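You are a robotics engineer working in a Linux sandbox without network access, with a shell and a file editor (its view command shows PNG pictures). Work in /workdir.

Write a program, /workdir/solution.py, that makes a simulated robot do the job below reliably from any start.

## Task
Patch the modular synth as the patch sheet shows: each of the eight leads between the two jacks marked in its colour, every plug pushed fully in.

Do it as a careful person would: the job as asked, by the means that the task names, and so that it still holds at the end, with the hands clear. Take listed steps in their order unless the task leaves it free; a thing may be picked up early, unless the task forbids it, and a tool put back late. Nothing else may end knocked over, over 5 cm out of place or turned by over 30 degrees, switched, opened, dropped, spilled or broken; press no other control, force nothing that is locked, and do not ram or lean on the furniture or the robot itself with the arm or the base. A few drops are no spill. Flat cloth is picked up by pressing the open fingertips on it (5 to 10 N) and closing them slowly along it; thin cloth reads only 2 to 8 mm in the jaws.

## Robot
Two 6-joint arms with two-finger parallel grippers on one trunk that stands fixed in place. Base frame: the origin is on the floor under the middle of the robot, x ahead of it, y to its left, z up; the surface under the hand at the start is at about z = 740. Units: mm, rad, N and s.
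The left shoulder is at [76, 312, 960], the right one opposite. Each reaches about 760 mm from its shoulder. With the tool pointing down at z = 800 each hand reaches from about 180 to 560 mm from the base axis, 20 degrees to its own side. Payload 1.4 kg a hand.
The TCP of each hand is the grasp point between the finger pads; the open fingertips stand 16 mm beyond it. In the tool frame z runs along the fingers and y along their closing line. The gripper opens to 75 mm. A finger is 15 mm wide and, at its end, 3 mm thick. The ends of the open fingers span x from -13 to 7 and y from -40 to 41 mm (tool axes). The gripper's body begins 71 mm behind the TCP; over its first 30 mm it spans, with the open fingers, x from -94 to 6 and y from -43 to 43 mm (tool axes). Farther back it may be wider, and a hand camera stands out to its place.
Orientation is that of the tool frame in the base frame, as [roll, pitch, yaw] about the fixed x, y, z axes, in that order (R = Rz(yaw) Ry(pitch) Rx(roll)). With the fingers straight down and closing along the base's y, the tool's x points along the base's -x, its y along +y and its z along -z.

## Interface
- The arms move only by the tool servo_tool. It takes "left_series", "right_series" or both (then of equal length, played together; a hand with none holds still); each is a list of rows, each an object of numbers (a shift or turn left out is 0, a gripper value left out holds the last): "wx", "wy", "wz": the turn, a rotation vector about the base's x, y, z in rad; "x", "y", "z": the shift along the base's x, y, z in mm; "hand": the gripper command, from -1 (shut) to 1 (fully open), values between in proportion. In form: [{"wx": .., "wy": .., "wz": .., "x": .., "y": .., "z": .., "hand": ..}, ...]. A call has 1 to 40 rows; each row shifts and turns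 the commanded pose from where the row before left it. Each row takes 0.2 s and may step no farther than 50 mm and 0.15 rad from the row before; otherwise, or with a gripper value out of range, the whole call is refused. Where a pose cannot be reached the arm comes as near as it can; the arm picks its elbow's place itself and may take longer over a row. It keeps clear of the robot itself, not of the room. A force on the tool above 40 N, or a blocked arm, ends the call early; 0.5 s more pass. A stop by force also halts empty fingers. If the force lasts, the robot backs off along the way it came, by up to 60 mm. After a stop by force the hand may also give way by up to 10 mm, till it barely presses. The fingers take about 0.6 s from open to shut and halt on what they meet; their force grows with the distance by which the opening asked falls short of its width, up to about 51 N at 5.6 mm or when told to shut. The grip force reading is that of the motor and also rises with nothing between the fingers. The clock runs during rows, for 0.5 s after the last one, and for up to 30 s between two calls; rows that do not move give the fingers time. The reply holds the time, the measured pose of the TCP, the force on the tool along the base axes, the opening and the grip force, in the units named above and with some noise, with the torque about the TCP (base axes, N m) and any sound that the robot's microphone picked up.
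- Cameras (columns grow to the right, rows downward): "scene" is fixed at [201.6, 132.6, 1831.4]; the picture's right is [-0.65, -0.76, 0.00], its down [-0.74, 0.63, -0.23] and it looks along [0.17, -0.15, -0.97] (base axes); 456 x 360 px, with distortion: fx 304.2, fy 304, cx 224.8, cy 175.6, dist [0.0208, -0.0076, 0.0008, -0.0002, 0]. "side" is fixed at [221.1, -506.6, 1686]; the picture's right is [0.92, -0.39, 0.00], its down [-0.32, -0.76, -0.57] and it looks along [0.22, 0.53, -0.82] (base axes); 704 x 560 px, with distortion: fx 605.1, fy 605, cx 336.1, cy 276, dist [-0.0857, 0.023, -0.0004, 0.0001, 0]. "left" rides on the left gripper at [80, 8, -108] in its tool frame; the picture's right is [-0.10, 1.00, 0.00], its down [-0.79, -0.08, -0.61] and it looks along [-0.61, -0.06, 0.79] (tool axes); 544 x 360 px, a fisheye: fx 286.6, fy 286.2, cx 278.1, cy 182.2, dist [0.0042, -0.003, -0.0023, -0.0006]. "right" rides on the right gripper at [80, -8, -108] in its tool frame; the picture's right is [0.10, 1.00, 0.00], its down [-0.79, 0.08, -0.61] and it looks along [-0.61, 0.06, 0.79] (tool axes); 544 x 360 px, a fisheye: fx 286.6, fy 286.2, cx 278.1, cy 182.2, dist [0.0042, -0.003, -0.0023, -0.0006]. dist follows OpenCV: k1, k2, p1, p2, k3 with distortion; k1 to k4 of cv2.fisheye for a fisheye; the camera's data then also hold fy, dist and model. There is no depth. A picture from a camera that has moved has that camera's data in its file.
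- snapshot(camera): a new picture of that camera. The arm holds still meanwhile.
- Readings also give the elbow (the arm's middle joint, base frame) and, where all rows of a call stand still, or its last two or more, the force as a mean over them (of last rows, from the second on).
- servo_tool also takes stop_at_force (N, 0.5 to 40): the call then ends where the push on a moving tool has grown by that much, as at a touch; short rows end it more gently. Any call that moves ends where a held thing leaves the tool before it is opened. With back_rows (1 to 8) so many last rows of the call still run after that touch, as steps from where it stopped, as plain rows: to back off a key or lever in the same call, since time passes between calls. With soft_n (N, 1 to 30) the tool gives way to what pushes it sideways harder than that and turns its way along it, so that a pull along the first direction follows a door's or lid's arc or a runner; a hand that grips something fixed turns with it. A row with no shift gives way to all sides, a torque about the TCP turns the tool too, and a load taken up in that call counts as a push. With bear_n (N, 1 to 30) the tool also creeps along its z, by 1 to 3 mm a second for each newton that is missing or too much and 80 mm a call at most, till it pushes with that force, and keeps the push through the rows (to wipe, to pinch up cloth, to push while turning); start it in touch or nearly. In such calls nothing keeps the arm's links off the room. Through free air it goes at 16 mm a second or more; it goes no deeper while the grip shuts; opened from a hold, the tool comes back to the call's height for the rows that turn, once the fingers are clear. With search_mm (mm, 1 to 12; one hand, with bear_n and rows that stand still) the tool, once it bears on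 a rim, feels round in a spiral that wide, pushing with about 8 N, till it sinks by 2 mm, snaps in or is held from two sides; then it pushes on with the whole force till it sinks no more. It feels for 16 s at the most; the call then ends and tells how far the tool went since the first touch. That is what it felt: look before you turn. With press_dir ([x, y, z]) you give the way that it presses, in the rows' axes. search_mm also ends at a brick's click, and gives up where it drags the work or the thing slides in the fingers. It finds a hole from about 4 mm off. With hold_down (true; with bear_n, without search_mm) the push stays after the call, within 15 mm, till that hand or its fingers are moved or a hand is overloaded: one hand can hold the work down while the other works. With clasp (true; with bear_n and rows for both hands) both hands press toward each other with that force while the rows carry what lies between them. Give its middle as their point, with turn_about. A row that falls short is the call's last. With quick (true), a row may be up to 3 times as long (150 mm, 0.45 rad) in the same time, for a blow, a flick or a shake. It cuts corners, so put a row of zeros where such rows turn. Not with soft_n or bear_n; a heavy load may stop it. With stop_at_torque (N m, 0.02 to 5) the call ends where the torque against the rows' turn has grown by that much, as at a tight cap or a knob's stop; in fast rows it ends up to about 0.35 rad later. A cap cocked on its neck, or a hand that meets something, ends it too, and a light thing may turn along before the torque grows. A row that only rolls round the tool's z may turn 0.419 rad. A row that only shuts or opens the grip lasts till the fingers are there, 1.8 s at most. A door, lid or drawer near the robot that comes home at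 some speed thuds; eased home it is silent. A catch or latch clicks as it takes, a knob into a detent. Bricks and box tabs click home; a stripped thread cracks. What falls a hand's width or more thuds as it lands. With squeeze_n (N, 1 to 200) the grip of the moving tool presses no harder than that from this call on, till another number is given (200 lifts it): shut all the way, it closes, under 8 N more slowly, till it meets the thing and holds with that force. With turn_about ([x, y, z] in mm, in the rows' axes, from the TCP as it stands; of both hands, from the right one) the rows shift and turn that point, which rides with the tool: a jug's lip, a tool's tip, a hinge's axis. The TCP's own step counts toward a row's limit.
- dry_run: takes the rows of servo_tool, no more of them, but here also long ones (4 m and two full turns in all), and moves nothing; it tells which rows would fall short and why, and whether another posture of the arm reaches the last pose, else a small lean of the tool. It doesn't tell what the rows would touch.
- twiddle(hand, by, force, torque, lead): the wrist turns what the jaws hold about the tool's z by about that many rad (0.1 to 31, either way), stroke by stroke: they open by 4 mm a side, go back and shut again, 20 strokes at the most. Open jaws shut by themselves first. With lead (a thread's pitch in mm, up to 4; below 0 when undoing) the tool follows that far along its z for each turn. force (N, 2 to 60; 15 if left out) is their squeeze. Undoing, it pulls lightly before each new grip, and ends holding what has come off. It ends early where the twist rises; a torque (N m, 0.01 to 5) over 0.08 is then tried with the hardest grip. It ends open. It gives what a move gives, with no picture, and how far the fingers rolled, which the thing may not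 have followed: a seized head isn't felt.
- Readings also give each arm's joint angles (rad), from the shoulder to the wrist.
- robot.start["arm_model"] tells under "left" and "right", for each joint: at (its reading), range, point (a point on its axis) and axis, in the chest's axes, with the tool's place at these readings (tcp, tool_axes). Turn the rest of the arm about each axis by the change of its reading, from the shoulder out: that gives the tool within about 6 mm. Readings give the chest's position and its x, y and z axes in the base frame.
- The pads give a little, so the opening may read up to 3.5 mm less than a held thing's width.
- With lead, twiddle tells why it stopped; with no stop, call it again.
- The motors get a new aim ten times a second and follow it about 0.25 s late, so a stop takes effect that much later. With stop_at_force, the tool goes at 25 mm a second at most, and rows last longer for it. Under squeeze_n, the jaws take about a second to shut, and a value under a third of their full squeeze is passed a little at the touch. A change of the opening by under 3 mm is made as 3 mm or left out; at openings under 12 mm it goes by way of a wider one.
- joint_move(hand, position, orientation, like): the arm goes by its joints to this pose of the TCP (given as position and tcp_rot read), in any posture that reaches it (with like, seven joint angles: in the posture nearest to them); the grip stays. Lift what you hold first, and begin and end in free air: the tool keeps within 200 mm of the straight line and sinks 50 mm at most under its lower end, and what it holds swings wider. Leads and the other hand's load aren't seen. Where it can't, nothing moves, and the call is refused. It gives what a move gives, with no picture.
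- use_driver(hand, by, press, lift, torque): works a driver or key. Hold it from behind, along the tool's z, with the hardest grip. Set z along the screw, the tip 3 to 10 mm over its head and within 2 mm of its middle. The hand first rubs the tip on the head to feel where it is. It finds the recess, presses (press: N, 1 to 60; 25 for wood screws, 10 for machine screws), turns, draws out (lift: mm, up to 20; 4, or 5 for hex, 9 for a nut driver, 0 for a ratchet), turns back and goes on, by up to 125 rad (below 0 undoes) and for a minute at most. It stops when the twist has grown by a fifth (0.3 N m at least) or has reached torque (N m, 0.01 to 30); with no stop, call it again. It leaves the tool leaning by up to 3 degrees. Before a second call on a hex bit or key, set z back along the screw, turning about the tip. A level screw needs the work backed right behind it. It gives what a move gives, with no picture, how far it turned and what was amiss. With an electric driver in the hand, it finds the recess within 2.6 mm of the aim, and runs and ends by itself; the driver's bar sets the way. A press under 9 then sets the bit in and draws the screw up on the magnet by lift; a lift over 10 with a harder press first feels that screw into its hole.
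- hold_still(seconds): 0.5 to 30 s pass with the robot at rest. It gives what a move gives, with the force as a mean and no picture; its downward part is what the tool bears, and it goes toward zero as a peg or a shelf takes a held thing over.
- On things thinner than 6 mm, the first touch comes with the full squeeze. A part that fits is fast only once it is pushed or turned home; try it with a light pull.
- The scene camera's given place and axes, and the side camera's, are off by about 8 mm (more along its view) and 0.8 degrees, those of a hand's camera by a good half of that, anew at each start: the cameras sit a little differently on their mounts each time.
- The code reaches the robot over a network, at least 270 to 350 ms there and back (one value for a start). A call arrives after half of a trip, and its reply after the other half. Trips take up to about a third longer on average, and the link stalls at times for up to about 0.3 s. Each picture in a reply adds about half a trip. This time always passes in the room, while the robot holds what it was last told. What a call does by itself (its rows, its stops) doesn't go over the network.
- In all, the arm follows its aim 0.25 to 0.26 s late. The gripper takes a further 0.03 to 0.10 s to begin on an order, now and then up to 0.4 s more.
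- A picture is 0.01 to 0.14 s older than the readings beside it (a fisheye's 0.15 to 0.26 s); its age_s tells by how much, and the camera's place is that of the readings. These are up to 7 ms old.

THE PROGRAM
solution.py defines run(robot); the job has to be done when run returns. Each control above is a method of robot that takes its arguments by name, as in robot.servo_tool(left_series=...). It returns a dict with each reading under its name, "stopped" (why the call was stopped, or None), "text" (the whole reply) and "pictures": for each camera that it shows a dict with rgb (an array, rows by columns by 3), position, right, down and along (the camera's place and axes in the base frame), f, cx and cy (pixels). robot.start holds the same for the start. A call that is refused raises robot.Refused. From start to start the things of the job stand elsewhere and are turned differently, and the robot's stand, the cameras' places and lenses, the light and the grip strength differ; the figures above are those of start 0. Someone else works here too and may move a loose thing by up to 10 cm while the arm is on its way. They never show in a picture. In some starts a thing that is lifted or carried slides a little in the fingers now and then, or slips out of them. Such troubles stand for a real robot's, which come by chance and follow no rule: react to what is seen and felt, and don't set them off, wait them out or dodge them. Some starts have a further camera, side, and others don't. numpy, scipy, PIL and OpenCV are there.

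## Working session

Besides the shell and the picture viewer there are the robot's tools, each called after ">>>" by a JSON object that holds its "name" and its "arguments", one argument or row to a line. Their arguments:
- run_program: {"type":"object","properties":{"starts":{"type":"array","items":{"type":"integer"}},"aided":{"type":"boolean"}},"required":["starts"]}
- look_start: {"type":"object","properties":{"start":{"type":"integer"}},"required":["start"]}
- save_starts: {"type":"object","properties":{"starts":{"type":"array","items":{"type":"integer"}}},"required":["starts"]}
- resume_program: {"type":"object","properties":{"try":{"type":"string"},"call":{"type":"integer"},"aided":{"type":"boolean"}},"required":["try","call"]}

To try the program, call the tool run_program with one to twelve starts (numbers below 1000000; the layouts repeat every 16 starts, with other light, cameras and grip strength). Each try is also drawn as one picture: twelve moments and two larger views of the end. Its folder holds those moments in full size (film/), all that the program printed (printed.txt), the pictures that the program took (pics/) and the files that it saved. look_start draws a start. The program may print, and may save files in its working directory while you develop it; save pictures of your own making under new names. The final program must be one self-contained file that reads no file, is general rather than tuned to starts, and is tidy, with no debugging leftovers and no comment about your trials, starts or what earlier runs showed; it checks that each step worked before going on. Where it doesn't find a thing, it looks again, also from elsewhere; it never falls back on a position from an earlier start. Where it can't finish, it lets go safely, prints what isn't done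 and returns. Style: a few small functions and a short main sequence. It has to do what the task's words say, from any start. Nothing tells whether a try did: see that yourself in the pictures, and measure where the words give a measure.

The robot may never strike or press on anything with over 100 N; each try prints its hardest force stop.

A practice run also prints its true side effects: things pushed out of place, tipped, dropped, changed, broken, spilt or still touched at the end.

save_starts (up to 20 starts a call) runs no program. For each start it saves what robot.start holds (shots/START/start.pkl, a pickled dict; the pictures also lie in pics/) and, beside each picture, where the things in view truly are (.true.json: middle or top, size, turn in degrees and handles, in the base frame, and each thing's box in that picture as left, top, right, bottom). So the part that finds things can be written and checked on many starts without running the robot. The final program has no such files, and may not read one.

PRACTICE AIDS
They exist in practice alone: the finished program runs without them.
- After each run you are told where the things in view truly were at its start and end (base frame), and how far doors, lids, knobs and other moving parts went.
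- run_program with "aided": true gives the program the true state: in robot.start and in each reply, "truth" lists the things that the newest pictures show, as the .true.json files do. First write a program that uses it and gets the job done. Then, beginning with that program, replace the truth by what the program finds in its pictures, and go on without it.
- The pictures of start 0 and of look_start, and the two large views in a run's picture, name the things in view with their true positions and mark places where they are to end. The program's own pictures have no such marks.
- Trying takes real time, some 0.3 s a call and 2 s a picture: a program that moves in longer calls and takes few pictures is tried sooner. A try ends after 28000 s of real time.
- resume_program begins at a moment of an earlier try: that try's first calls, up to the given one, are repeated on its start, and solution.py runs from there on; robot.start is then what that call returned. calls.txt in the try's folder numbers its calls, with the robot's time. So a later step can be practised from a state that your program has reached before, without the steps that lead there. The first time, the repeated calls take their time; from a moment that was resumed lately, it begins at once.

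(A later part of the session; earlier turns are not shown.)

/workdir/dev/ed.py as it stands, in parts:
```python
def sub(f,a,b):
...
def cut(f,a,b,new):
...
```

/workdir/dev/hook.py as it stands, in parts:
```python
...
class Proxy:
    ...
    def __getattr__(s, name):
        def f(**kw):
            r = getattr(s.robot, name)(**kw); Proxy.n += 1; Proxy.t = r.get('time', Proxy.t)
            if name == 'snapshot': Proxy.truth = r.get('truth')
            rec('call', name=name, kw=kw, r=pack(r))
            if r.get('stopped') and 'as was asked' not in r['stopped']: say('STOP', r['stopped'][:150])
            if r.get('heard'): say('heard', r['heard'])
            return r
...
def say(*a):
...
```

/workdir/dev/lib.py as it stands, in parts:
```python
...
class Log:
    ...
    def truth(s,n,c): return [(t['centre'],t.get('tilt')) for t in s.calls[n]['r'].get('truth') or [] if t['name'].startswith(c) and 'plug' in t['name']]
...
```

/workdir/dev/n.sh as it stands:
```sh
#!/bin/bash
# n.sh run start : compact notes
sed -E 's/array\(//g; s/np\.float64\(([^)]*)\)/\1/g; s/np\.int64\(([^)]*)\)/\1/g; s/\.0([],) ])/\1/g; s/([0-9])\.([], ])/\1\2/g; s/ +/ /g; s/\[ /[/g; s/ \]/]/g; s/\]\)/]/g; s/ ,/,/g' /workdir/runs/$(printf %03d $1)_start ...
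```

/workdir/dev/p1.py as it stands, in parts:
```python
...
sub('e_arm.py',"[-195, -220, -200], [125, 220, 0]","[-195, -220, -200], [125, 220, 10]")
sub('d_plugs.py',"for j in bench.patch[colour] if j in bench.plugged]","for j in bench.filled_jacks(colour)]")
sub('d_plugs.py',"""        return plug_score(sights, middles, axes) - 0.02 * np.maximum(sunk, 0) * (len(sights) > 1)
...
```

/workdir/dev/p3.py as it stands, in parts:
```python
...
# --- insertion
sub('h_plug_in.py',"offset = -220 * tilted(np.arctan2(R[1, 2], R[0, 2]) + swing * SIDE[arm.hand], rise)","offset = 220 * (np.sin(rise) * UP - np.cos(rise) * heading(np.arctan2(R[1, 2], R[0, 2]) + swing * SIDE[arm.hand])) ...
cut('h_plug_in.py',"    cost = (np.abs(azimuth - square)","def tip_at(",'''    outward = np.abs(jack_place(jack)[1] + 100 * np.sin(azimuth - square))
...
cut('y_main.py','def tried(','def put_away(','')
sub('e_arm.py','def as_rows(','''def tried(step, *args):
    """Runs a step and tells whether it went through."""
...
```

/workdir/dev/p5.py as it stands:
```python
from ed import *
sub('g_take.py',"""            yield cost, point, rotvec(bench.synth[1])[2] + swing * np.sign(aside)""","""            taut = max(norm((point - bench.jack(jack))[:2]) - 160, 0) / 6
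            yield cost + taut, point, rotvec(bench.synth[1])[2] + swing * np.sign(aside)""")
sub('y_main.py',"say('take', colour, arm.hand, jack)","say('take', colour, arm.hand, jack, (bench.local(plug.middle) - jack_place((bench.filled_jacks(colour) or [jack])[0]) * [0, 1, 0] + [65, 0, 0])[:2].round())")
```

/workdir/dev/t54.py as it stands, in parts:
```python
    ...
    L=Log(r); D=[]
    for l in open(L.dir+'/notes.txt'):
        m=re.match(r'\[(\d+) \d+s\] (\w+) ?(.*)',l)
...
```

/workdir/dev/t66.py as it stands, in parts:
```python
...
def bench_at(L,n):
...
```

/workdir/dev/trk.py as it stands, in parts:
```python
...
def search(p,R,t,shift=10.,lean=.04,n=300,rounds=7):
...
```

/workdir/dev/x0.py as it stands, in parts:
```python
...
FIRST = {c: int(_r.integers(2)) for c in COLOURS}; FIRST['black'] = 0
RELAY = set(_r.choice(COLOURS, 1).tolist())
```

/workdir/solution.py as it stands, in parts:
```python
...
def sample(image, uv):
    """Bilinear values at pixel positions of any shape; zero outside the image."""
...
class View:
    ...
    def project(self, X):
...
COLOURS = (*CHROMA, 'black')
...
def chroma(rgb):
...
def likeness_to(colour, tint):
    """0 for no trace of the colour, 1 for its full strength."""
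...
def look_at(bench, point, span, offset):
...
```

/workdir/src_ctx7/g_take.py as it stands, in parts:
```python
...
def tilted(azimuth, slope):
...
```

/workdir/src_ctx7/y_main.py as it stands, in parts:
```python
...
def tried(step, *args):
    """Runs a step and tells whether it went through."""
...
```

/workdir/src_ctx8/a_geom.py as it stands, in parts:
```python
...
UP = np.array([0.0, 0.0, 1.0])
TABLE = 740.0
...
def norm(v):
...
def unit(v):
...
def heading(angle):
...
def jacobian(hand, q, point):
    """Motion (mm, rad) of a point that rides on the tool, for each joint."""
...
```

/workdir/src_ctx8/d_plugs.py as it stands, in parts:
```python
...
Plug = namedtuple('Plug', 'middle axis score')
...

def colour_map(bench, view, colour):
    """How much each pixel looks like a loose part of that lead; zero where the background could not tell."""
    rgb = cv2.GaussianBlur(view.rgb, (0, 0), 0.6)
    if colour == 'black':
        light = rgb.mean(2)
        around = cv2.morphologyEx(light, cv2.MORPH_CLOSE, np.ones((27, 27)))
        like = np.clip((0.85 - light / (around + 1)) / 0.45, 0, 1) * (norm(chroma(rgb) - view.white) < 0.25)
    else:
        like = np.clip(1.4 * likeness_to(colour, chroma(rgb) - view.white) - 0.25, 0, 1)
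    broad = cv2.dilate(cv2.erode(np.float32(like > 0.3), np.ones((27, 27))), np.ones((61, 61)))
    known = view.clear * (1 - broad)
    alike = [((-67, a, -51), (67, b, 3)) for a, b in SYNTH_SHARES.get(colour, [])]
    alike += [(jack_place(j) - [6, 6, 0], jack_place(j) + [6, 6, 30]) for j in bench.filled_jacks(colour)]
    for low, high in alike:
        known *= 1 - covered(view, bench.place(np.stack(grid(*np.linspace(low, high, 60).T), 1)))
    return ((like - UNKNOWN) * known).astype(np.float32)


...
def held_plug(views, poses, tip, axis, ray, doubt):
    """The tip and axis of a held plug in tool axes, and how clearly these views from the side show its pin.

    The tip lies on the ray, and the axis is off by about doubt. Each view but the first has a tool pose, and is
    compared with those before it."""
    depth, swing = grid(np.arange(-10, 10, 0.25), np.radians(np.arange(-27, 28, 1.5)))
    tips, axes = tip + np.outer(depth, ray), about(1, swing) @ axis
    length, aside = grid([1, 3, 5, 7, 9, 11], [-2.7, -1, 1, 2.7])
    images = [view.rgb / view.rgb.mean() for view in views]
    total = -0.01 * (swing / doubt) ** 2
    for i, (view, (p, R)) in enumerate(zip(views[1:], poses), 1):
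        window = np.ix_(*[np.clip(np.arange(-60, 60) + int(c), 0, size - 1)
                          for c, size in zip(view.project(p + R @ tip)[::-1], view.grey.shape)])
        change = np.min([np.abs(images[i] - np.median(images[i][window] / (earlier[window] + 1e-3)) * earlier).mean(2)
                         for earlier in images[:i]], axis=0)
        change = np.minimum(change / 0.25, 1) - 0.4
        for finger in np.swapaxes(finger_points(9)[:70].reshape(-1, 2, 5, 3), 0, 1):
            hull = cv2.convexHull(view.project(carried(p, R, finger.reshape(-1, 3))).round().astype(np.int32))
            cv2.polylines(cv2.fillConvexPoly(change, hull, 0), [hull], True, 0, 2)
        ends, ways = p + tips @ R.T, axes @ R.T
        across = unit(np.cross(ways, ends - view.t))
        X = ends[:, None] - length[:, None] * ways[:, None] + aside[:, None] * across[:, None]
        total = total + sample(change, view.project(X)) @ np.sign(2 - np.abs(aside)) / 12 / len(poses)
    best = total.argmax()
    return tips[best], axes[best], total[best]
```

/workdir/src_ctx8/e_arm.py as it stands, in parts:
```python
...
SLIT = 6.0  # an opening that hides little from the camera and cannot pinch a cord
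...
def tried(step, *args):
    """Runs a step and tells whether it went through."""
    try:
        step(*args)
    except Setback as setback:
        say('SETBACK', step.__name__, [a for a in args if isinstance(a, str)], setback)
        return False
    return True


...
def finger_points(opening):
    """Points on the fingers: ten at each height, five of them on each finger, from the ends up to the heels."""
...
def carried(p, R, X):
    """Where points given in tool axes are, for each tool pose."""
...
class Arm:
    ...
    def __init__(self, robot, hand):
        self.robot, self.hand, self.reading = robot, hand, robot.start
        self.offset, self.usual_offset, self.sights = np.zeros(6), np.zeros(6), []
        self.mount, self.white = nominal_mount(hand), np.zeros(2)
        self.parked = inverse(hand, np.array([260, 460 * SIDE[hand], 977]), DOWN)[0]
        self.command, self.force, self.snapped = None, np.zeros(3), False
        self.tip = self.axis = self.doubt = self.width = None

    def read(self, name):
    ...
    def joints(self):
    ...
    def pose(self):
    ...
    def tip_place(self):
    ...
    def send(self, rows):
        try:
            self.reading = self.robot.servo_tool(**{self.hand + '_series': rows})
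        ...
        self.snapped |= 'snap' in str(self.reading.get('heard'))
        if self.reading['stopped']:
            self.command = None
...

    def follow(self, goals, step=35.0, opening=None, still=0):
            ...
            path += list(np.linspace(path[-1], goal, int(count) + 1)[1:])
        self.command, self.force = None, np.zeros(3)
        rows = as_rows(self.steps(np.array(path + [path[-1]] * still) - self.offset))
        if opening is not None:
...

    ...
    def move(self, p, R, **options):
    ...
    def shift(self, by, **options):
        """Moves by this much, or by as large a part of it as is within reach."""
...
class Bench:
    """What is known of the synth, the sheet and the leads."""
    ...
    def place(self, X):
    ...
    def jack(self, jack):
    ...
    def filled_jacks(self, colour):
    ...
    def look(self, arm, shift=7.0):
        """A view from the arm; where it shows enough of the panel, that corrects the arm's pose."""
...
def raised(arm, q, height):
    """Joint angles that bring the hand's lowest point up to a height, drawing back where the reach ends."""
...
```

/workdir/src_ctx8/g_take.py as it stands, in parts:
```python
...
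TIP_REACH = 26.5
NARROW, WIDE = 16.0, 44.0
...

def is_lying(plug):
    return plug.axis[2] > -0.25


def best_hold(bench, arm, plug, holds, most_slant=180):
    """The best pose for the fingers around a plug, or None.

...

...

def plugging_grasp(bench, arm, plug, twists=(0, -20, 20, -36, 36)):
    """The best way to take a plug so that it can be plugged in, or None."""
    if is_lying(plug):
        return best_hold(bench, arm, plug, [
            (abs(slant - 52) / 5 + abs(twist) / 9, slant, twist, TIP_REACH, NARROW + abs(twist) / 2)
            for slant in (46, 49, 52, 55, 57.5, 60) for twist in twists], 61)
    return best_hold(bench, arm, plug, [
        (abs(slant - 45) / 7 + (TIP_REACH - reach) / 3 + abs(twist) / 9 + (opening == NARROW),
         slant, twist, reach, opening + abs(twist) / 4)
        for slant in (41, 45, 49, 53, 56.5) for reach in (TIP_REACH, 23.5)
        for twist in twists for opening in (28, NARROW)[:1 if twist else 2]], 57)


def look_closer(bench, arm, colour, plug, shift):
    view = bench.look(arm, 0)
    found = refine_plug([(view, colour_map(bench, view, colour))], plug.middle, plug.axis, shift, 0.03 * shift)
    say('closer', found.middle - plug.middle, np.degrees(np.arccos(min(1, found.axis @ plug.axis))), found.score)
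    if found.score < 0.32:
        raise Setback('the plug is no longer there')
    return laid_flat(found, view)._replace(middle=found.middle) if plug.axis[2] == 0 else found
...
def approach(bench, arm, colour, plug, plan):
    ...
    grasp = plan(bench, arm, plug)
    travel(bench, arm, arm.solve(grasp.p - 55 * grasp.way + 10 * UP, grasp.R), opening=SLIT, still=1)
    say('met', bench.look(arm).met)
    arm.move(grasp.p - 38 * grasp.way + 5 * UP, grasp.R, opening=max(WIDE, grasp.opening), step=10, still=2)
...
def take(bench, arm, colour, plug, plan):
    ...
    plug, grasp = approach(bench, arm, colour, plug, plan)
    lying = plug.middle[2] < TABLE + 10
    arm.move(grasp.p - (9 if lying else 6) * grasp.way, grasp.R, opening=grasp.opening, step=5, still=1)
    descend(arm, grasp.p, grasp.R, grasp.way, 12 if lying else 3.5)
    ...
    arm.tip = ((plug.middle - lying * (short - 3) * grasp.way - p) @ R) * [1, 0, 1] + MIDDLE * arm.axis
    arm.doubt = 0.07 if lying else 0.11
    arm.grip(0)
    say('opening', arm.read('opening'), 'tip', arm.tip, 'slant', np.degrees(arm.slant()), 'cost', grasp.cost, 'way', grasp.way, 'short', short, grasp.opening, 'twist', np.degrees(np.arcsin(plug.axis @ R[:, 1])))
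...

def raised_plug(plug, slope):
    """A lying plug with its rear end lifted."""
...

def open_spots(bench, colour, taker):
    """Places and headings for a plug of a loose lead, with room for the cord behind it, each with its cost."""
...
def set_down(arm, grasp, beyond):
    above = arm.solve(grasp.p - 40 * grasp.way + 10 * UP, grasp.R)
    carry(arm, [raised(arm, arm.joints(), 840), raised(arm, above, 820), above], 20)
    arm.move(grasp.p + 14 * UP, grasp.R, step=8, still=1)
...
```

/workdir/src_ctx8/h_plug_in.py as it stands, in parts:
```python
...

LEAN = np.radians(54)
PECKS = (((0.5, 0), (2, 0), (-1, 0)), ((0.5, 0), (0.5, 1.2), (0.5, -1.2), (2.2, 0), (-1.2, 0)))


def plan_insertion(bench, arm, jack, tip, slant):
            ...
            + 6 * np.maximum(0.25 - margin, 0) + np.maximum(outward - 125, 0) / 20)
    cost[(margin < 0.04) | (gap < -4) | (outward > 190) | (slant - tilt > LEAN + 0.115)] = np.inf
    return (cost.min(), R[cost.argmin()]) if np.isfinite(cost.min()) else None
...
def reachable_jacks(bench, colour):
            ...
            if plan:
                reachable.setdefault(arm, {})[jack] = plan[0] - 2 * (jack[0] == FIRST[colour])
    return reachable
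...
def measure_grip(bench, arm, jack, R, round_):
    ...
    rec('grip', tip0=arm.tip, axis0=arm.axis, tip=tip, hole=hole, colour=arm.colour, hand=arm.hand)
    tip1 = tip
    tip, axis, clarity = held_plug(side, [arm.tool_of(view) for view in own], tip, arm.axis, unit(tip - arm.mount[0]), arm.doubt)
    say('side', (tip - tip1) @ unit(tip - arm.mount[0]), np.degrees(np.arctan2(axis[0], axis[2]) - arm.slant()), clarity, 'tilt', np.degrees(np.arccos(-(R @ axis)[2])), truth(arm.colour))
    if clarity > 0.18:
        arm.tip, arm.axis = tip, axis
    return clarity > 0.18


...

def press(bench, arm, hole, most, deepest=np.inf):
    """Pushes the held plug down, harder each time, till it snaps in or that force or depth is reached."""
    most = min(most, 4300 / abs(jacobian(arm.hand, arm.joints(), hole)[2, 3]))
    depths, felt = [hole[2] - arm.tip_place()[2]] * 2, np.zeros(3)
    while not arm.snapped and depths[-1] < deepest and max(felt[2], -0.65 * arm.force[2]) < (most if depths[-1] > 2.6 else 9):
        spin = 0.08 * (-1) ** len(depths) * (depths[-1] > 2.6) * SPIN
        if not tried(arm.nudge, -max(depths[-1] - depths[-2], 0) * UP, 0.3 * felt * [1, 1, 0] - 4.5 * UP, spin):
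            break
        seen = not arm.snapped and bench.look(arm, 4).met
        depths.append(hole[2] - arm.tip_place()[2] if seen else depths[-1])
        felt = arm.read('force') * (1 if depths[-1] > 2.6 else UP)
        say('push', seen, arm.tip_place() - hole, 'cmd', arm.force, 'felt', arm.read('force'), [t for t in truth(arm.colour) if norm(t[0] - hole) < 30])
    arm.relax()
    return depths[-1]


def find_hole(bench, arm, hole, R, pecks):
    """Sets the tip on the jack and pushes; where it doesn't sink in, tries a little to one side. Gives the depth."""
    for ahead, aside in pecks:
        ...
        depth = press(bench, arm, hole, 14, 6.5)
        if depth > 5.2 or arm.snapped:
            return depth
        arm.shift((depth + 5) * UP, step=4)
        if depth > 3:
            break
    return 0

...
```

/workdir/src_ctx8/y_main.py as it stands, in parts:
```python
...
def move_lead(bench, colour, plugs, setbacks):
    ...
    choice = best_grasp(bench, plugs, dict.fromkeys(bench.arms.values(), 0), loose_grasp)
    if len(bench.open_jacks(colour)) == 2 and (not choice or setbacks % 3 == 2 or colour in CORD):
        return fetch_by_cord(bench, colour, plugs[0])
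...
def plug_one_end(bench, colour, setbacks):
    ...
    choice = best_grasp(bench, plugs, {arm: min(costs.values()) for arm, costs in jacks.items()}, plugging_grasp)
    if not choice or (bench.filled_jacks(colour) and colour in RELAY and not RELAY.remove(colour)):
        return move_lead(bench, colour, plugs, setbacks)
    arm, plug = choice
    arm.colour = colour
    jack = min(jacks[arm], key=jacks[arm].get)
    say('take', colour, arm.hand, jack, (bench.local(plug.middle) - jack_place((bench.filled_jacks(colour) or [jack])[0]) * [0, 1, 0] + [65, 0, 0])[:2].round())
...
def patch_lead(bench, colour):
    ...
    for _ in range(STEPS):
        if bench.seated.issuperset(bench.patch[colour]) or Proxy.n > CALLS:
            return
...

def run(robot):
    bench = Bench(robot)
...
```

```bash
cd /workdir/dev; cat ed.py; python - <<'E'
from ed import *
cut('h_plug_in.py','def press(bench','def find_hole','''def press(bench, arm, hole, most, deepest=np.inf):
    """Pushes the held plug down, harder each time, till it snaps in or that force or depth is reached."""
    most = min(most, 4300 / abs(jacobian(arm.hand, arm.joints(), hole)[2, 3]))
    depth, sunk, flex, felt, spin = hole[2] - arm.tip_place()[2], 0, 0, np.zeros(3), 0.08
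    while not arm.snapped and depth < deepest and max(felt[2], -0.65 * arm.force[2]) < (most if depth > 2.6 else 9):
        spin = -spin
        if not tried(arm.nudge, -sunk * UP, 0.3 * felt * [1, 1, 0] - 4.5 * UP, spin * (depth > 2.6)) or arm.snapped:
            break
        flex = 0 if bench.look(arm, 4).met else flex + FLEX
        sunk = hole[2] - arm.tip_place()[2] - flex - depth
        depth, sunk = depth + sunk, max(sunk, 0) * (flex == 0)
        felt = arm.read('force') * (1 if depth > 2.6 else UP)
        say('push', flex == 0, arm.tip_place() - hole + flex * UP, 'cmd', arm.force, 'felt', arm.read('force'), [t for t in truth(arm.colour) if norm(t[0] - hole) < 30])
    tried(arm.relax)
    return depth


''')
sub('h_plug_in.py','''LEAN = np.radians(54)
''','''LEAN = np.radians(54)
FLEX = 2.4  # what the wrist gives under one more nudge, unknown to the readings
''')
sub('h_plug_in.py','''        if depth > 5.2 or arm.snapped:
            return depth
        arm.shift((depth + 5) * UP, step=4)
        if depth > 3:
            break
''','''        if depth > 3.1 or arm.snapped:
            return depth
        arm.shift((depth + 5) * UP, step=4)
''')
sub('h_plug_in.py','(slant - tilt > LEAN + 0.115)','(slant - tilt > LEAN + 0.08)')
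sub('h_plug_in.py','''    if clarity > 0.18:
        arm.tip, arm.axis = tip, axis
    return clarity > 0.18
''','''    clear = clarity > (0.25, 0.2, 0.12)[round_]
    if clear:
        arm.tip, arm.axis = tip, axis
    return clear
''')
sub('h_plug_in.py','''plan[0] - 2 * (jack[0] == FIRST[colour])''','''plan[0] - 2 * (jack[0] == (colour != 'black'))''')
sub('d_plugs.py','''    total = -0.01 * (swing / doubt) ** 2
''','''    total = -0.01 * ((swing / doubt) ** 2 + (depth / min(40 * doubt, 5)) ** 2)
''')
cut('g_take.py','def is_lying','def best_hold','''def tilted(plug, slope):
    """The plug with its rear end lifted or lowered to a slope."""
    ahead = unit(plug.axis * [1, 1, 0])
    axis = np.cos(slope) * ahead - np.sin(slope) * UP
    return Plug(plug.middle + 19 * (plug.axis - axis), axis, plug.score)


''')
cut('g_take.py','def plugging_grasp','def look_closer','''def plugging_grasp(bench, arm, plug, twists=(0, -20, 20, -36, 36)):
    """The best way to take a plug so that it can be plugged in, or None.

    A plug that its cord lifts only a little is pressed flat by the hand's heel, so it is taken as a lying one."""
    rise, grasp = -plug.axis[2], None
    if rise < 0.45:
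        grasp = best_hold(bench, arm, tilted(plug, 0), [
            (abs(slant - 52) / 5 + abs(twist) / 9, slant, twist, TIP_REACH - 8 * rise, NARROW + abs(twist) / 2)
            for slant in (46, 49, 52, 55, 57.5, 60) for twist in twists], 61)
    if rise > 0.25 and not grasp:
        grasp = best_hold(bench, arm, plug, [
            (abs(slant - 45) / 7 + (TIP_REACH - reach) / 3 + abs(twist) / 9 + (opening == NARROW),
             slant, twist, reach, opening + abs(twist) / 4)
            for slant in (41, 45, 49, 53, 56.5) for reach in (TIP_REACH, 23.5)
            for twist in twists for opening in (28, NARROW)[:1 if twist else 2]], 57)
    return grasp


''')
sub('g_take.py','''    lying = plug.middle[2] < TABLE + 10
    arm.move(grasp.p - (9 if lying else 6) * grasp.way''','''    lying = carried(grasp.p, grasp.R, finger_points(0))[:, 2].min() < TABLE + 5
    arm.move(grasp.p - (9 if lying else 6) * grasp.way''')
sub('g_take.py','''    bench.look(arm, 0)
    p, R = arm.pose()
    short = (grasp.p - p) @ grasp.way
''','''    bench.look(arm, 0)  # DEV
    p, R = arm.pose()
    short = (grasp.p - p) @ grasp.way
    arm.doubt = 0.07 + abs(plug.axis[2]) / 2 if lying else 0.11
    plug = tilted(plug, 0) if lying else plug
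''')
sub('g_take.py','''    arm.doubt = 0.07 if lying else 0.11
''','')
cut('g_take.py','def raised_plug','def open_spots','')
sub('g_take.py','raised_plug(plug, slope)','tilted(plug, slope)')
sub('g_take.py','''[raised(arm, arm.joints(), 840), raised(arm, above, 820), above], 20)''','''[raised(arm, arm.joints(), 865), raised(arm, above, 860), above], 20)''')
sub('y_main.py',''' or (bench.filled_jacks(colour) and colour in RELAY and not RELAY.remove(colour))''','')
sub('y_main.py',''' or colour in CORD''','')
E
grep -n "is_lying\|SPIN\|FIRST\|RELAY\|CORD" ../src/*.py
```

```text
def sub(f,a,b):
    f='/workdir/src/'+f; s=open(f).read(); assert s.count(a)==1,(f,a,s.count(a)); open(f,'w').write(s.replace(a,b))
def cut(f,a,b,new):
    f='/workdir/src/'+f; s=open(f).read(); i=s.index(a); j=s.index(b,i) if b else len(s); open(f,'w').write(s[:i]+new+s[j:])
```

```bash
cd /workdir/dev; grep -B3 -A2 "heard pop" ../runs/02[2-4]_start*/notes.txt | sed -E 's/.*runs\///; s/\/notes.txt//' | cut -c1-130
```

```text
024_start1-[603 962s] down -3.3 0.39 [ 0.2  2.1 -0.2] 0.02
024_start1-[605 964s] opening 8.8 tip [19.63  0.   26.19] slant 49.15 cost 0.68 way [ 0.83 -0.55 -0.03] short -3.3 28.0
024_start1-[607 966s] plan (0, 0) right az 39.41 lean 49.15 cost 0.39
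024_start1:[620 989s] heard pop
024_start1-[620 989s] held 4.8 -0.2 0.33 [0, 0, 0] [0, 0, 0, np.int64(146)] 231.68
024_start1-[621 990s] plan (0, 0) right az 39.41 lean 49.15 cost 0.39
--
024_start4-[1704 2980s] push False [ -1.53   0.71 -14.37] cmd [  0.09   0.27 -18.  ] felt [-2.9  1.3 17.9] []
024_start4-[1709 2988s] DONE pink (0, 6) True
024_start4-[1709 2988s] calibrate [-0.03  0.03  0.  ] 0.01 [ 1.9 -0.5 -0.2 -3.3 -0.6  1.2 -2.8  0.1  0.   2.8 -0.5 -0.3] [59, 51]
024_start4:[1710 2991s] heard pop
024_start4-[1711 2991s] met 119 []
024_start4-[1714 3002s] met 0 []
--
024_start4-[2003 3965s] met 0 []
024_start4-[2003 3965s] SETBACK next_step ['black'] a pose is out of reach
024_start4-[2005 3970s] check synth 0 None
024_start4:[2006 3976s] heard pop
024_start4-[2006 3976s] end real 7117.05
```

```bash
cd /workdir/dev; python - <<'E'
from ed import *
cut('d_plugs.py','def colour_map','    broad =','''def colour_strength(view, colour):
    """How much each pixel looks like that colour, from 0 to 1."""
    rgb = cv2.GaussianBlur(view.rgb, (0, 0), 0.6)
    if colour != 'black':
        return np.clip(1.4 * likeness_to(colour, chroma(rgb) - view.white) - 0.25, 0, 1)
    light = rgb.mean(2)
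    around = cv2.morphologyEx(light, cv2.MORPH_CLOSE, np.ones((27, 27)))
    return np.clip((0.85 - light / (around + 1)) / 0.45, 0, 1) * (norm(chroma(rgb) - view.white) < 0.25)


def colour_map(bench, view, colour):
    """How much each pixel looks like a loose part of that lead; zero where the background could not tell."""
    like = colour_strength(view, colour)
''')
sub('g_take.py',"""opening=SLIT, still=1)
    say('met', bench.look(arm).met)""","""opening=SLIT, still=1)
    bench.look(arm)""")
sub('g_take.py',"""    say('met', bench.look(arm).met)""","""    bench.look(arm)""")
sub('e_arm.py',"""        say('SETBACK', step.__name__, [a for a in args if isinstance(a, str)], setback)
""","""        say('SETBACK', step.__name__, [a for a in args if isinstance(a, str)], setback)
        print(f'Setback: {setback}.')  # FINAL
""")
sub('e_arm.py',"""        if self.reading['stopped']:""","""        self.popped |= 'pop' in str(self.reading.get('heard'))
        if self.reading['stopped']:""")
sub('e_arm.py',"""self.command, self.force, self.snapped = None, np.zeros(3), False""","""self.command, self.force = None, np.zeros(3)
        self.snapped = self.popped = False""")
sub('h_plug_in.py','    tip1 = tip\n','    tip1 = tip  # DEV\n')
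sub('y_main.py','    arm.colour = colour\n','    arm.colour = colour  # DEV\n')
sub('y_main.py',''' or Proxy.n > CALLS''','')
sub('y_main.py','''the job

''','''the job

STEPS, ROUNDS = 9, 3


''')
cut('y_main.py','def run(robot)',None,'''def check_plugs(bench):
    """Looks at the panel from four places for plugs that no longer sit on their nuts."""
    best = {}
    for y, aside in ((90, 70), (70, -50), (-70, 50), (-90, -70)):
        view = look_at(bench, bench.place([-25, y, 0]), 50, np.array([-120, aside, 125]))
        for colour in COLOURS:
            strength = colour_strength(view, colour)
            for jack in bench.filled_jacks(colour):
                foot = bench.jack(jack) + 2 * UP + 4.5 * unit((view.t - bench.jack(jack)) * [1, 1, 0])
                if view.met and norm(foot - view.t) < 250 and sample(view.clear, view.project(foot)) > 0.99:
                    best[jack] = max(best.get(jack, 0), sample(strength, view.project(foot)))
    say('seated', {j: round(float(v), 2) for j, v in sorted(best.items())})
    if any(arm.popped for arm in bench.arms.values()):
        bench.seated -= {jack for jack in best if best[jack] < 0.3}


def unpatched(bench):
    return [colour for colour in COLOURS if not bench.seated.issuperset(bench.patch.get(colour, [None]))]


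def patch_all(bench):
    """Works from left to right, so that no lead has to pass under another."""
    for _ in range(ROUNDS):
        for colour in sorted(COLOURS, key=lambda colour: bench.patch[colour][1][1]):
            patch_lead(bench, colour)
        tried(check_plugs, bench)
        if not unpatched(bench):
            return


def run(robot):
    bench = Bench(robot)
    if all(any(tried(step, bench) for _ in range(2)) for step in (find_synth, read_patch, survey_leads)):
        patch_all(bench)
    for arm in bench.arms.values():
        tried(park, arm)
    print('Not patched: ' + ', '.join(unpatched(bench)) if unpatched(bench) else 'All leads are patched.')
''')
sub('y_main.py',"if bench.seated.issuperset(bench.patch[colour]):","if colour not in unpatched(bench):")
E
cat > fin.py <<'E'
# builds the final, tidy solution.py
import glob,re,ast,sys
src=''.join(open(f).read() for f in sorted(glob.glob('/workdir/src/[a-z]_*.py')))
out=[]
for l in src.splitlines():
    if re.match(r'\s+(say|rec)\(',l) or l.endswith('# DEV'): continue
    out.append(l.replace('  # FINAL',''))
s='\n'.join(out)+'\n'
s=re.sub(r'\n+(# -{20,} .*)\n+(?=[A-Z])',r'\n\n\n\1\n\n',s)
s=re.sub(r'\n+(# -{20,} .*)\n+(?=def |class )',r'\n\n\n\1\n\n',s)
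s=re.sub(r'\n{4,}','\n\n\n',s)
ast.parse(s); open(sys.argv[1] if len(sys.argv)>1 else '/workdir/solution.py','w').write(s)
for i,l in enumerate(s.splitlines(),1):
    if len(l)>120: print('long',i,len(l),l.strip()[:60])
print(len(s.splitlines()),'lines')
E
cat > mk.sh <<'E'
#!/bin/bash
# mk.sh [experiment.py] : builds solution.py with the development hooks
cd /workdir; cat src/[a-z]_*.py $1 dev/hook.py | grep -v '# FINAL' > solution.py; python -m pyflakes solution.py 2>/dev/null | head; python -c "import ast;ast.parse(open('solution.py').read())"
E
echo "CALLS = 2600" > x0.py
python - <<'E'
s=open('/workdir/dev/hook.py').read()
s=s.replace("        def f(**kw):\n","        def f(**kw):\n            if Proxy.n > CALLS: raise RuntimeError('call cap')\n")
open('/workdir/dev/hook.py','w').write(s)
E
python fin.py /tmp/final.py; python -m pyflakes /tmp/final.py; ./mk.sh dev/x0.py; sed -n 1,200p lib.py | head -50
```

```text
long 1012 130 found += [find_plugs([sight, other], free_space(bench, colou
long 1087 122 gap[i] = np.minimum(bench.clearance(arm, p[i], R[i], width, 
long 1152 125 arm.move(grasp.p + near.middle - plug.middle - 18 * grasp.wa
long 1212 122 carry(arm, [hanging_over(arm, corner, HANGING), hanging_over
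long 1371 126 way = [arm.solve(hole + height * UP + aside * R[:, 1] - R @ 
long 1374 121 goal = viewpoint(bench, other, around(hole + 26 * UP, 12, 12
long 1393 129 tip, axis, clarity = held_plug(side, [arm.tool_of(view) for 
1638 lines
import glob,pickle,sys
for f in sorted(glob.glob('/workdir/src/[a-y]_*.py')): exec(compile(open(f).read(),f,'exec'))
np.set_printoptions(precision=2,suppress=True,linewidth=200)
from mont import mont,snaps,rundir
def start(s): return pickle.load(open(f'/workdir/shots/{s}/start.pkl','rb'))
def given(p):
    u,_,v=np.linalg.svd(np.array([p['right'],p['down'],p['along']],float).T); return np.array(p['position'],float),u@v
def rpose(st,h): return np.array(st[h+'_position']),Rotation.from_euler('xyz',st[h+'_tcp_rot']).as_matrix()
def draw(im,uv,s,col=(255,0,0),r=1):
    for u in np.asarray(uv).reshape(-1,2):
        if np.abs(u).max()<5000: cv2.circle(im,tuple(((u+.5)*s*16-8).astype(int)),int(r*16),col,-1,cv2.LINE_AA,4)
    return im
def big(rgb,s): return cv2.resize(np.clip(rgb,0,255).astype(np.uint8),None,fx=s,fy=s,interpolation=cv2.INTER_CUBIC)
class Log:
    def __init__(s,r):
        s.dir=rundir(r); s.calls={}; s.looks={}; s.recs=[]
        with open(s.dir+'/log.pk','rb') as f:
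            while True:
                try: k,n,kw=pickle.load(f)
                except Exception: break
                if k=='start': s.start=kw['r']
                elif k=='call': s.calls[n]=kw
                elif k=='look': s.looks[n]=kw
                else: s.recs.append((k,n,kw))
        s.snaps=[n for n,c in s.calls.items() if c['name']=='snapshot']
    def pic(s,n):
        c=s.calls[n]; p=c['r']['pictures'][c['kw']['camera']]; return dict(p,rgb=cv2.imdecode(p['rgb'],1))
    def view(s,n):
        l=s.looks[n]; a=l['state']['arms'][l['hand']]; v=View(s.pic(n),*a['mount']); v.clear=gripper_mask(v,l['opening']); v.white=a['white']; v.t,v.R,v.met=l['t'],l['R'],l['met']; v.synth=l['state']['synth']; v.mount=a['mount']; return v
    def img(s,n,flip=True):
        im=s.pic(n)['rgb']; im=(im[::-1,::-1] if flip else im).copy(); return cv2.putText(im,s.dir.split('_')[-1][5:]+':'+str(n)+s.calls[n]['kw']['camera'][0],(3,14),0,.5,(255,255,0),1,cv2.LINE_AA)
    def truth(s,n,c): return [(t['centre'],t.get('tilt')) for t in s.calls[n]['r'].get('truth') or [] if t['name'].startswith(c) and 'plug' in t['name']]
def runs(r): return [f"{r}:{d.split('start')[-1]}" for d in sorted(glob.glob(f'/workdir/runs/{r:03d}_start*'),key=lambda d:int(d.split('start')[-1]))]
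say=lambda *a:None; FIRST={c:1 for c in COLOURS}
python3.13: No module named pyflakes
```

```bash
cd /workdir/dev; cat t66.py | head -20; cat > t72.py <<'E'
from t66 import *
for r,n,m,az,sl in (('25:1',1444,(398,-156,748),-87,12),('25:5',1414,None,-86,16),('25:5',1542,None,-77,22),('25:5',522,(413,21,749),-126,18),('25:7',1406,None,-95,6)):
    L=Log(r); b=bench_at(L,n)
    import re,subprocess
    l=[x for x in subprocess.run(['./n.sh',*r.split(':')],capture_output=True,text=True).stdout.splitlines() if x.startswith(f'[{n} ') and 'found' in x][0]
    m=np.array(eval(re.search(r'\(\[(.*?)\]',l)[1]),float)
    pl=Plug(m,np.cos(np.radians(sl))*heading(np.radians(az))-np.sin(np.radians(sl))*UP,1)
    for h,a in b.arms.items():
        g=plugging_grasp(b,a,pl)
        print(r,n,h,g and (round(g.cost,1),np.degrees(np.arcsin(-g.R[2,2])).round(),carried(g.p,g.R,finger_points(0))[:,2].min().round(1),g.opening))
for r in ('25:7','25:10'):
    L=Log(r); ns=[n for n in L.looks if L.looks[n]['met']>120 and L.looks[n]['caller'] in('look_at',)][-6:]
    for n in ns:
        b=bench_at(L,n); v=L.view(n); out=[]
        for c in COLOURS:
            st=colour_strength(v,c)
            for j in b.patch[c]:
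                foot=b.jack(j)+2*UP+4.5*unit((v.t-b.jack(j))*[1,1,0])
                if norm(foot-v.t)<250 and sample(v.clear,v.project(foot))>.99: out.append(f"{c[:3]}{'+' if j in b.plugged else '-'}{float(sample(st,v.project(foot))):.1f}")
        print(r,n,*out)
E
python t72.py
```

```text
from lib import *
import re,subprocess,time

class R_: start=None
def bench_at(L,n):
    st=L.looks[max(m for m in L.looks if m<=n)]['state']; R_.start=L.start; b=Bench(R_)
    b.synth,b.sheet,b.plugged,b.patch,b.seen=st['synth'],st['sheet'],set(st['plugged']),st['patch'],dict(st['seen']); b.seated=set(b.plugged)
    b.edge=st.get('edge'); b.span=st.get('span')
    if b.edge is None:
        ns=[n for n in L.looks if n<60 and L.looks[n]['caller']=='look_at'][:8]; b0=Bench(R_); b0.synth=L.looks[ns[0]]['state']['synth']
        b.edge=np.array([(b0.synth[0][1]+a,front_edge(b0,L.view(n),b0.synth[0][1]+a)) for n,a in zip([ns[5],ns[4],ns[0],ns[1]],(-300,-110,110,300))]).T
        b.span=st['table'][0][1],st['table'][1][1]
    return b
def show(g,p):
    if not g: return '-'
    a=p.axis@g.R; return f'c{g.cost:.1f} sl{np.degrees(np.arctan2(a[0],a[2])):.0f} tw{np.degrees(np.arcsin(a[1])):.0f}'
if __name__=='__main__':
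  for r in ['24:4','24:7','24:10']:
    L=Log(r); txt=subprocess.run(['dev/n.sh',*r.split(':')],capture_output=True,text=True,cwd='/workdir').stdout.splitlines()
    for i,l in enumerate(txt):
25:1 1444 left None
25:1 1444 right (np.float64(0.6), np.float64(55.0), np.float64(740.1), np.float64(16.0))
25:5 1414 left (np.float64(3.2), np.float64(37.0), np.float64(749.0), np.float64(16.0))
25:5 1414 right (np.float64(2.8), np.float64(55.0), np.float64(742.8), np.float64(26.0))
25:5 1542 left (np.float64(1.7), np.float64(33.0), np.float64(747.2), np.float64(16.0))
25:5 1542 right (np.float64(4.8), np.float64(55.0), np.float64(738.9), np.float64(26.0))
25:5 522 left (np.float64(5.7), np.float64(64.0), np.float64(744.5), np.float64(37.0))
25:5 522 right None
25:7 1406 left None
25:7 1406 right (np.float64(1.1), np.float64(57.0), np.float64(740.9), np.float64(16.0))
25:7 1310
25:7 1312
25:7 1404
25:7 1406
25:7 1449
25:7 1451
25:10 1305
25:10 1308 red+0.9 red+0.0 ora+1.0 yel+0.6 yel+1.0 gre+0.6
25:10 1311 pin-0.0 bla+1.0
25:10 1456
25:10 1527
25:10 1530
```

>>> {"name": "run_program", "arguments": {
  "starts": [16,18,19,22],
  "aided": true
}}

```text
start 16: the program ran to its end; ended at 2709 s after 1576 calls; force stops 0; side effects: none; picture: runs/026_start16/film.png
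truly, at the start (base frame, mm): red synth lead middle [517.0, 327.0, 742.0]; red patch plug middle [497.0, 227.0, 745.0], turned -174.0 degrees; red patch plug middle [537.0, 226.0, 745.0], turned -9.0 degrees; orange synth lead middle [568.0, -351.0, 743.0]; orange patch plug middle [593.0, -254.0, 745.0], turned 154.0 degrees; orange patch plug middle [628.0, -268.0, 745.0], turned 154.0 degrees; yellow synth lead middle [360.0, -310.0, 743.0]; yellow patch plug middle [340.0, -208.0, 745.0], turned -125.0 degrees; yellow patch plug middle [378.0, -211.0, 745.0], turned -178.0 degrees; green synth lead middle [374.0, 250.0, 744.0]; green patch plug middle [379.0, 148.0, 745.0], turned -155.0 degrees; green patch plug middle [417.0, 160.0, 745.0], turned 19.0 degrees; blue synth lead middle [582.0, 378.0, 742.0]; blue patch plug middle [587.0, 276.0, 745.0], turned 2.0 degrees; blue patch plug middle [626.0, 286.0, 745.0], turned -5.0 degrees; purple synth lead middle [349.0, -211.0, 742.0]
truly, at the end (base frame, mm): red synth lead middle [586.0, 80.0, 846.0]; red patch plug middle [550.0, 93.0, 803.0], turned 160.0 degrees; red patch plug middle [520.0, 125.0, 804.0], turned 170.0 degrees; orange synth lead middle [569.0, 80.0, 855.0]; orange patch plug middle [524.0, 152.0, 803.0], turned 5.0 degrees; orange patch plug middle [539.0, 11.0, 803.0], turned 43.0 degrees; yellow synth lead middle [579.0, 77.0, 859.0]; yellow patch plug middle [517.0, 97.0, 803.0], turned 22.0 degrees; yellow patch plug middle [543.0, 38.0, 803.0], turned 43.0 degrees; green synth lead middle [581.0, 27.0, 849.0]; green patch plug middle [513.0, 70.0, 803.0], turned -158.0 degrees; green patch plug middle [536.0, -16.0, 803.0], turned 150.0 degrees; blue synth lead middle [533.0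, -56.0, 825.0]; blue patch plug middle [529.0, -71.0, 803.0], turned 123.0 degrees; blue patch plug middle [506.0, 16.0, 803.0], turned 19.0 degrees; purple synth lead middle [526.0, -94.0, 826.0]
solution.py:1411: RuntimeWarning: invalid value encountered in arccos
  say('side', (tip - tip1) @ unit(tip - arm.mount[0]), np.degrees(np.arctan2(axis[0], axis[2]) - arm.slant()), clarity, 'tilt', np.degrees(np.arccos(-(R @ axis)[2])), truth(arm.colour))
All leads are patched.

start 18: the program ran to its end; ended at 5893 s after 2601 calls; force stops 0; side effects: none; picture: runs/026_start18/film.png
truly, at the start (base frame, mm): red synth lead middle [486.0, 377.0, 742.0]; red patch plug middle [500.0, 275.0, 745.0], turned -154.0 degrees; red patch plug middle [538.0, 289.0, 745.0], turned 10.0 degrees; orange synth lead middle [588.0, -379.0, 743.0]; orange patch plug middle [585.0, -278.0, 745.0], turned 174.0 degrees; orange patch plug middle [623.0, -281.0, 745.0], turned 172.0 degrees; yellow synth lead middle [346.0, -294.0, 742.0]; yellow patch plug middle [339.0, -192.0, 745.0], turned -179.0 degrees; yellow patch plug middle [379.0, -197.0, 745.0], turned -143.0 degrees; green synth lead middle [335.0, 237.0, 742.0]; green patch plug middle [332.0, 135.0, 745.0], turned -13.0 degrees; green patch plug middle [371.0, 142.0, 745.0], turned -158.0 degrees; blue synth lead middle [663.0, 370.0, 742.0]; blue patch plug middle [605.0, 286.0, 745.0], turned -36.0 degrees; blue patch plug middle [641.0, 270.0, 745.0], turned -43.0 degrees; purple synth lead middle [408.0, -317.0, 742.0]
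truly, at the end (base frame, mm): red synth lead middle [572.0, 124.0, 821.0]; red patch plug middle [541.0, 97.0, 803.0], turned 136.0 degrees; red patch plug middle [509.0, 127.0, 803.0], turned 15.0 degrees; orange synth lead middle [529.0, 57.0, 823.0]; orange patch plug middle [537.0, 15.0, 803.0], turned 15.0 degrees; orange patch plug middle [511.0, 154.0, 803.0], turned 142.0 degrees; yellow synth lead middle [573.0, 67.0, 826.0]; yellow patch plug middle [538.0, 42.0, 803.0], turned 24.0 degrees; yellow patch plug middle [507.0, 100.0, 803.0], turned -170.0 degrees; green synth lead middle [576.0, 41.0, 831.0]; green patch plug middle [506.0, 72.0, 803.0], turned 169.0 degrees; green patch plug middle [535.0, -12.0, 803.0], turned 143.0 degrees; blue synth lead middle [567.0, -13.0, 826.0]; blue patch plug middle [532.0, -67.0, 803.0], turned 174.0 degrees; blue patch plug middle [503.0, 17.0, 803.0], turned -144.0 degrees; purple synth lead middle [516.0, -39.0, 823.0]
solution.py:1411: RuntimeWarning: invalid value encountered in arccos
  say('side', (tip - tip1) @ unit(tip - arm.mount[0]), np.degrees(np.arctan2(axis[0], axis[2]) - arm.slant()), clarity, 'tilt', np.degrees(np.arccos(-(R @ axis)[2])), truth(arm.colour))
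EXC

start 19: the program ran to its end; ended at 2944 s after 1918 calls; force stops 0; side effects: none; picture: runs/026_start19/film.png
truly, at the start (base frame, mm): red synth lead middle [546.0, 420.0, 743.0]; red patch plug middle [515.0, 321.0, 745.0], turned 173.0 degrees; red patch plug middle [556.0, 320.0, 745.0], turned -49.0 degrees; orange synth lead middle [602.0, -328.0, 742.0]; orange patch plug middle [587.0, -228.0, 745.0], turned 177.0 degrees; orange patch plug middle [626.0, -228.0, 745.0], turned 177.0 degrees; yellow synth lead middle [391.0, -196.0, 742.0]; yellow patch plug middle [388.0, -93.0, 745.0], turned 179.0 degrees; yellow patch plug middle [427.0, -100.0, 745.0], turned -145.0 degrees; green synth lead middle [371.0, 277.0, 742.0]; green patch plug middle [334.0, 182.0, 745.0], turned -21.0 degrees; green patch plug middle [373.0, 174.0, 745.0], turned 178.0 degrees; blue synth lead middle [595.0, 388.0, 744.0]; blue patch plug middle [585.0, 287.0, 745.0], turned -175.0 degrees; blue patch plug middle [625.0, 289.0, 745.0], turned -174.0 degrees; purple synth lead middle [324.0, -172.0, 742.0]
truly, at the end (base frame, mm): red synth lead middle [538.0, 166.0, 821.0]; red patch plug middle [508.0, 136.0, 803.0], turned -153.0 degrees; red patch plug middle [473.0, 162.0, 803.0], turned 18.0 degrees; orange synth lead middle [544.0, 125.0, 839.0]; orange patch plug middle [512.0, 54.0, 803.0], turned 36.0 degrees; orange patch plug middle [473.0, 190.0, 803.0], turned 1.0 degrees; yellow synth lead middle [511.0, 81.0, 823.0]; yellow patch plug middle [510.0, 81.0, 803.0], turned 39.0 degrees; yellow patch plug middle [474.0, 135.0, 803.0], turned 125.0 degrees; green synth lead middle [534.0, 77.0, 870.0]; green patch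 plug middle [513.0, 26.0, 803.0], turned 161.0 degrees; green patch plug middle [476.0, 107.0, 803.0], turned -109.0 degrees; blue synth lead middle [544.0, 14.0, 845.0]; blue patch plug middle [514.0, -29.0, 803.0], turned 159.0 degrees; blue patch plug middle [477.0, 53.0, 803.0], turned -156.0 degrees; purple synth lead middle [506.0, -64.0, 820.0]
All leads are patched.

start 22: the program ran to its end; ended at 2512 s after 1564 calls; force stops 0; side effects: none; picture: runs/026_start22/film.png
truly, at the start (base frame, mm): red synth lead middle [586.0, 291.0, 742.0]; red patch plug middle [561.0, 192.0, 745.0], turned -176.0 degrees; red patch plug middle [601.0, 190.0, 745.0], turned -12.0 degrees; orange synth lead middle [595.0, -390.0, 742.0]; orange patch plug middle [640.0, -299.0, 745.0], turned -75.0 degrees; orange patch plug middle [671.0, -322.0, 745.0], turned 146.0 degrees; yellow synth lead middle [435.0, -263.0, 742.0]; yellow patch plug middle [398.0, -168.0, 745.0], turned -160.0 degrees; yellow patch plug middle [438.0, -161.0, 745.0], turned -131.0 degrees; green synth lead middle [523.0, 274.0, 742.0]; green patch plug middle [482.0, 181.0, 745.0], turned -35.0 degrees; green patch plug middle [521.0, 172.0, 745.0], turned -180.0 degrees; blue synth lead middle [664.0, 214.0, 742.0]; blue patch plug middle [646.0, 113.0, 745.0], turned -12.0 degrees; blue patch plug middle [686.0, 114.0, 745.0], turned -19.0 degrees; purple synth lead middle [452.0, -379.0, 743.0]
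truly, at the end (base frame, mm): red synth lead middle [536.0, 48.0, 826.0]; red patch plug middle [531.0, 46.0, 803.0], turned 138.0 degrees; red patch plug middle [497.0, 74.0, 803.0], turned -2.0 degrees; orange synth lead middle [518.0, 50.0, 822.0]; orange patch plug middle [530.0, -36.0, 803.0], turned 48.0 degrees; orange patch plug middle [498.0, 102.0, 803.0], turned 46.0 degrees; yellow synth lead middle [567.0, 41.0, 832.0]; yellow patch plug middle [530.0, -9.0, 803.0], turned 25.0 degrees; yellow patch plug middle [497.0, 47.0, 804.0], turned 19.0 degrees; green synth lead middle [520.0, -5.0, 843.0]; green patch plug middle [529.0, -64.0, 803.0], turned 131.0 degrees; green patch plug middle [496.0, 19.0, 803.0], turned 1.0 degrees; blue synth lead middle [536.0, -92.0, 826.0]; blue patch plug middle [496.0, -36.0, 804.0], turned 161.0 degrees; blue patch plug middle [528.0, -119.0, 803.0], turned -176.0 degrees; purple synth lead middle [566.0, -102.0, 848.0]
All leads are patched.
```

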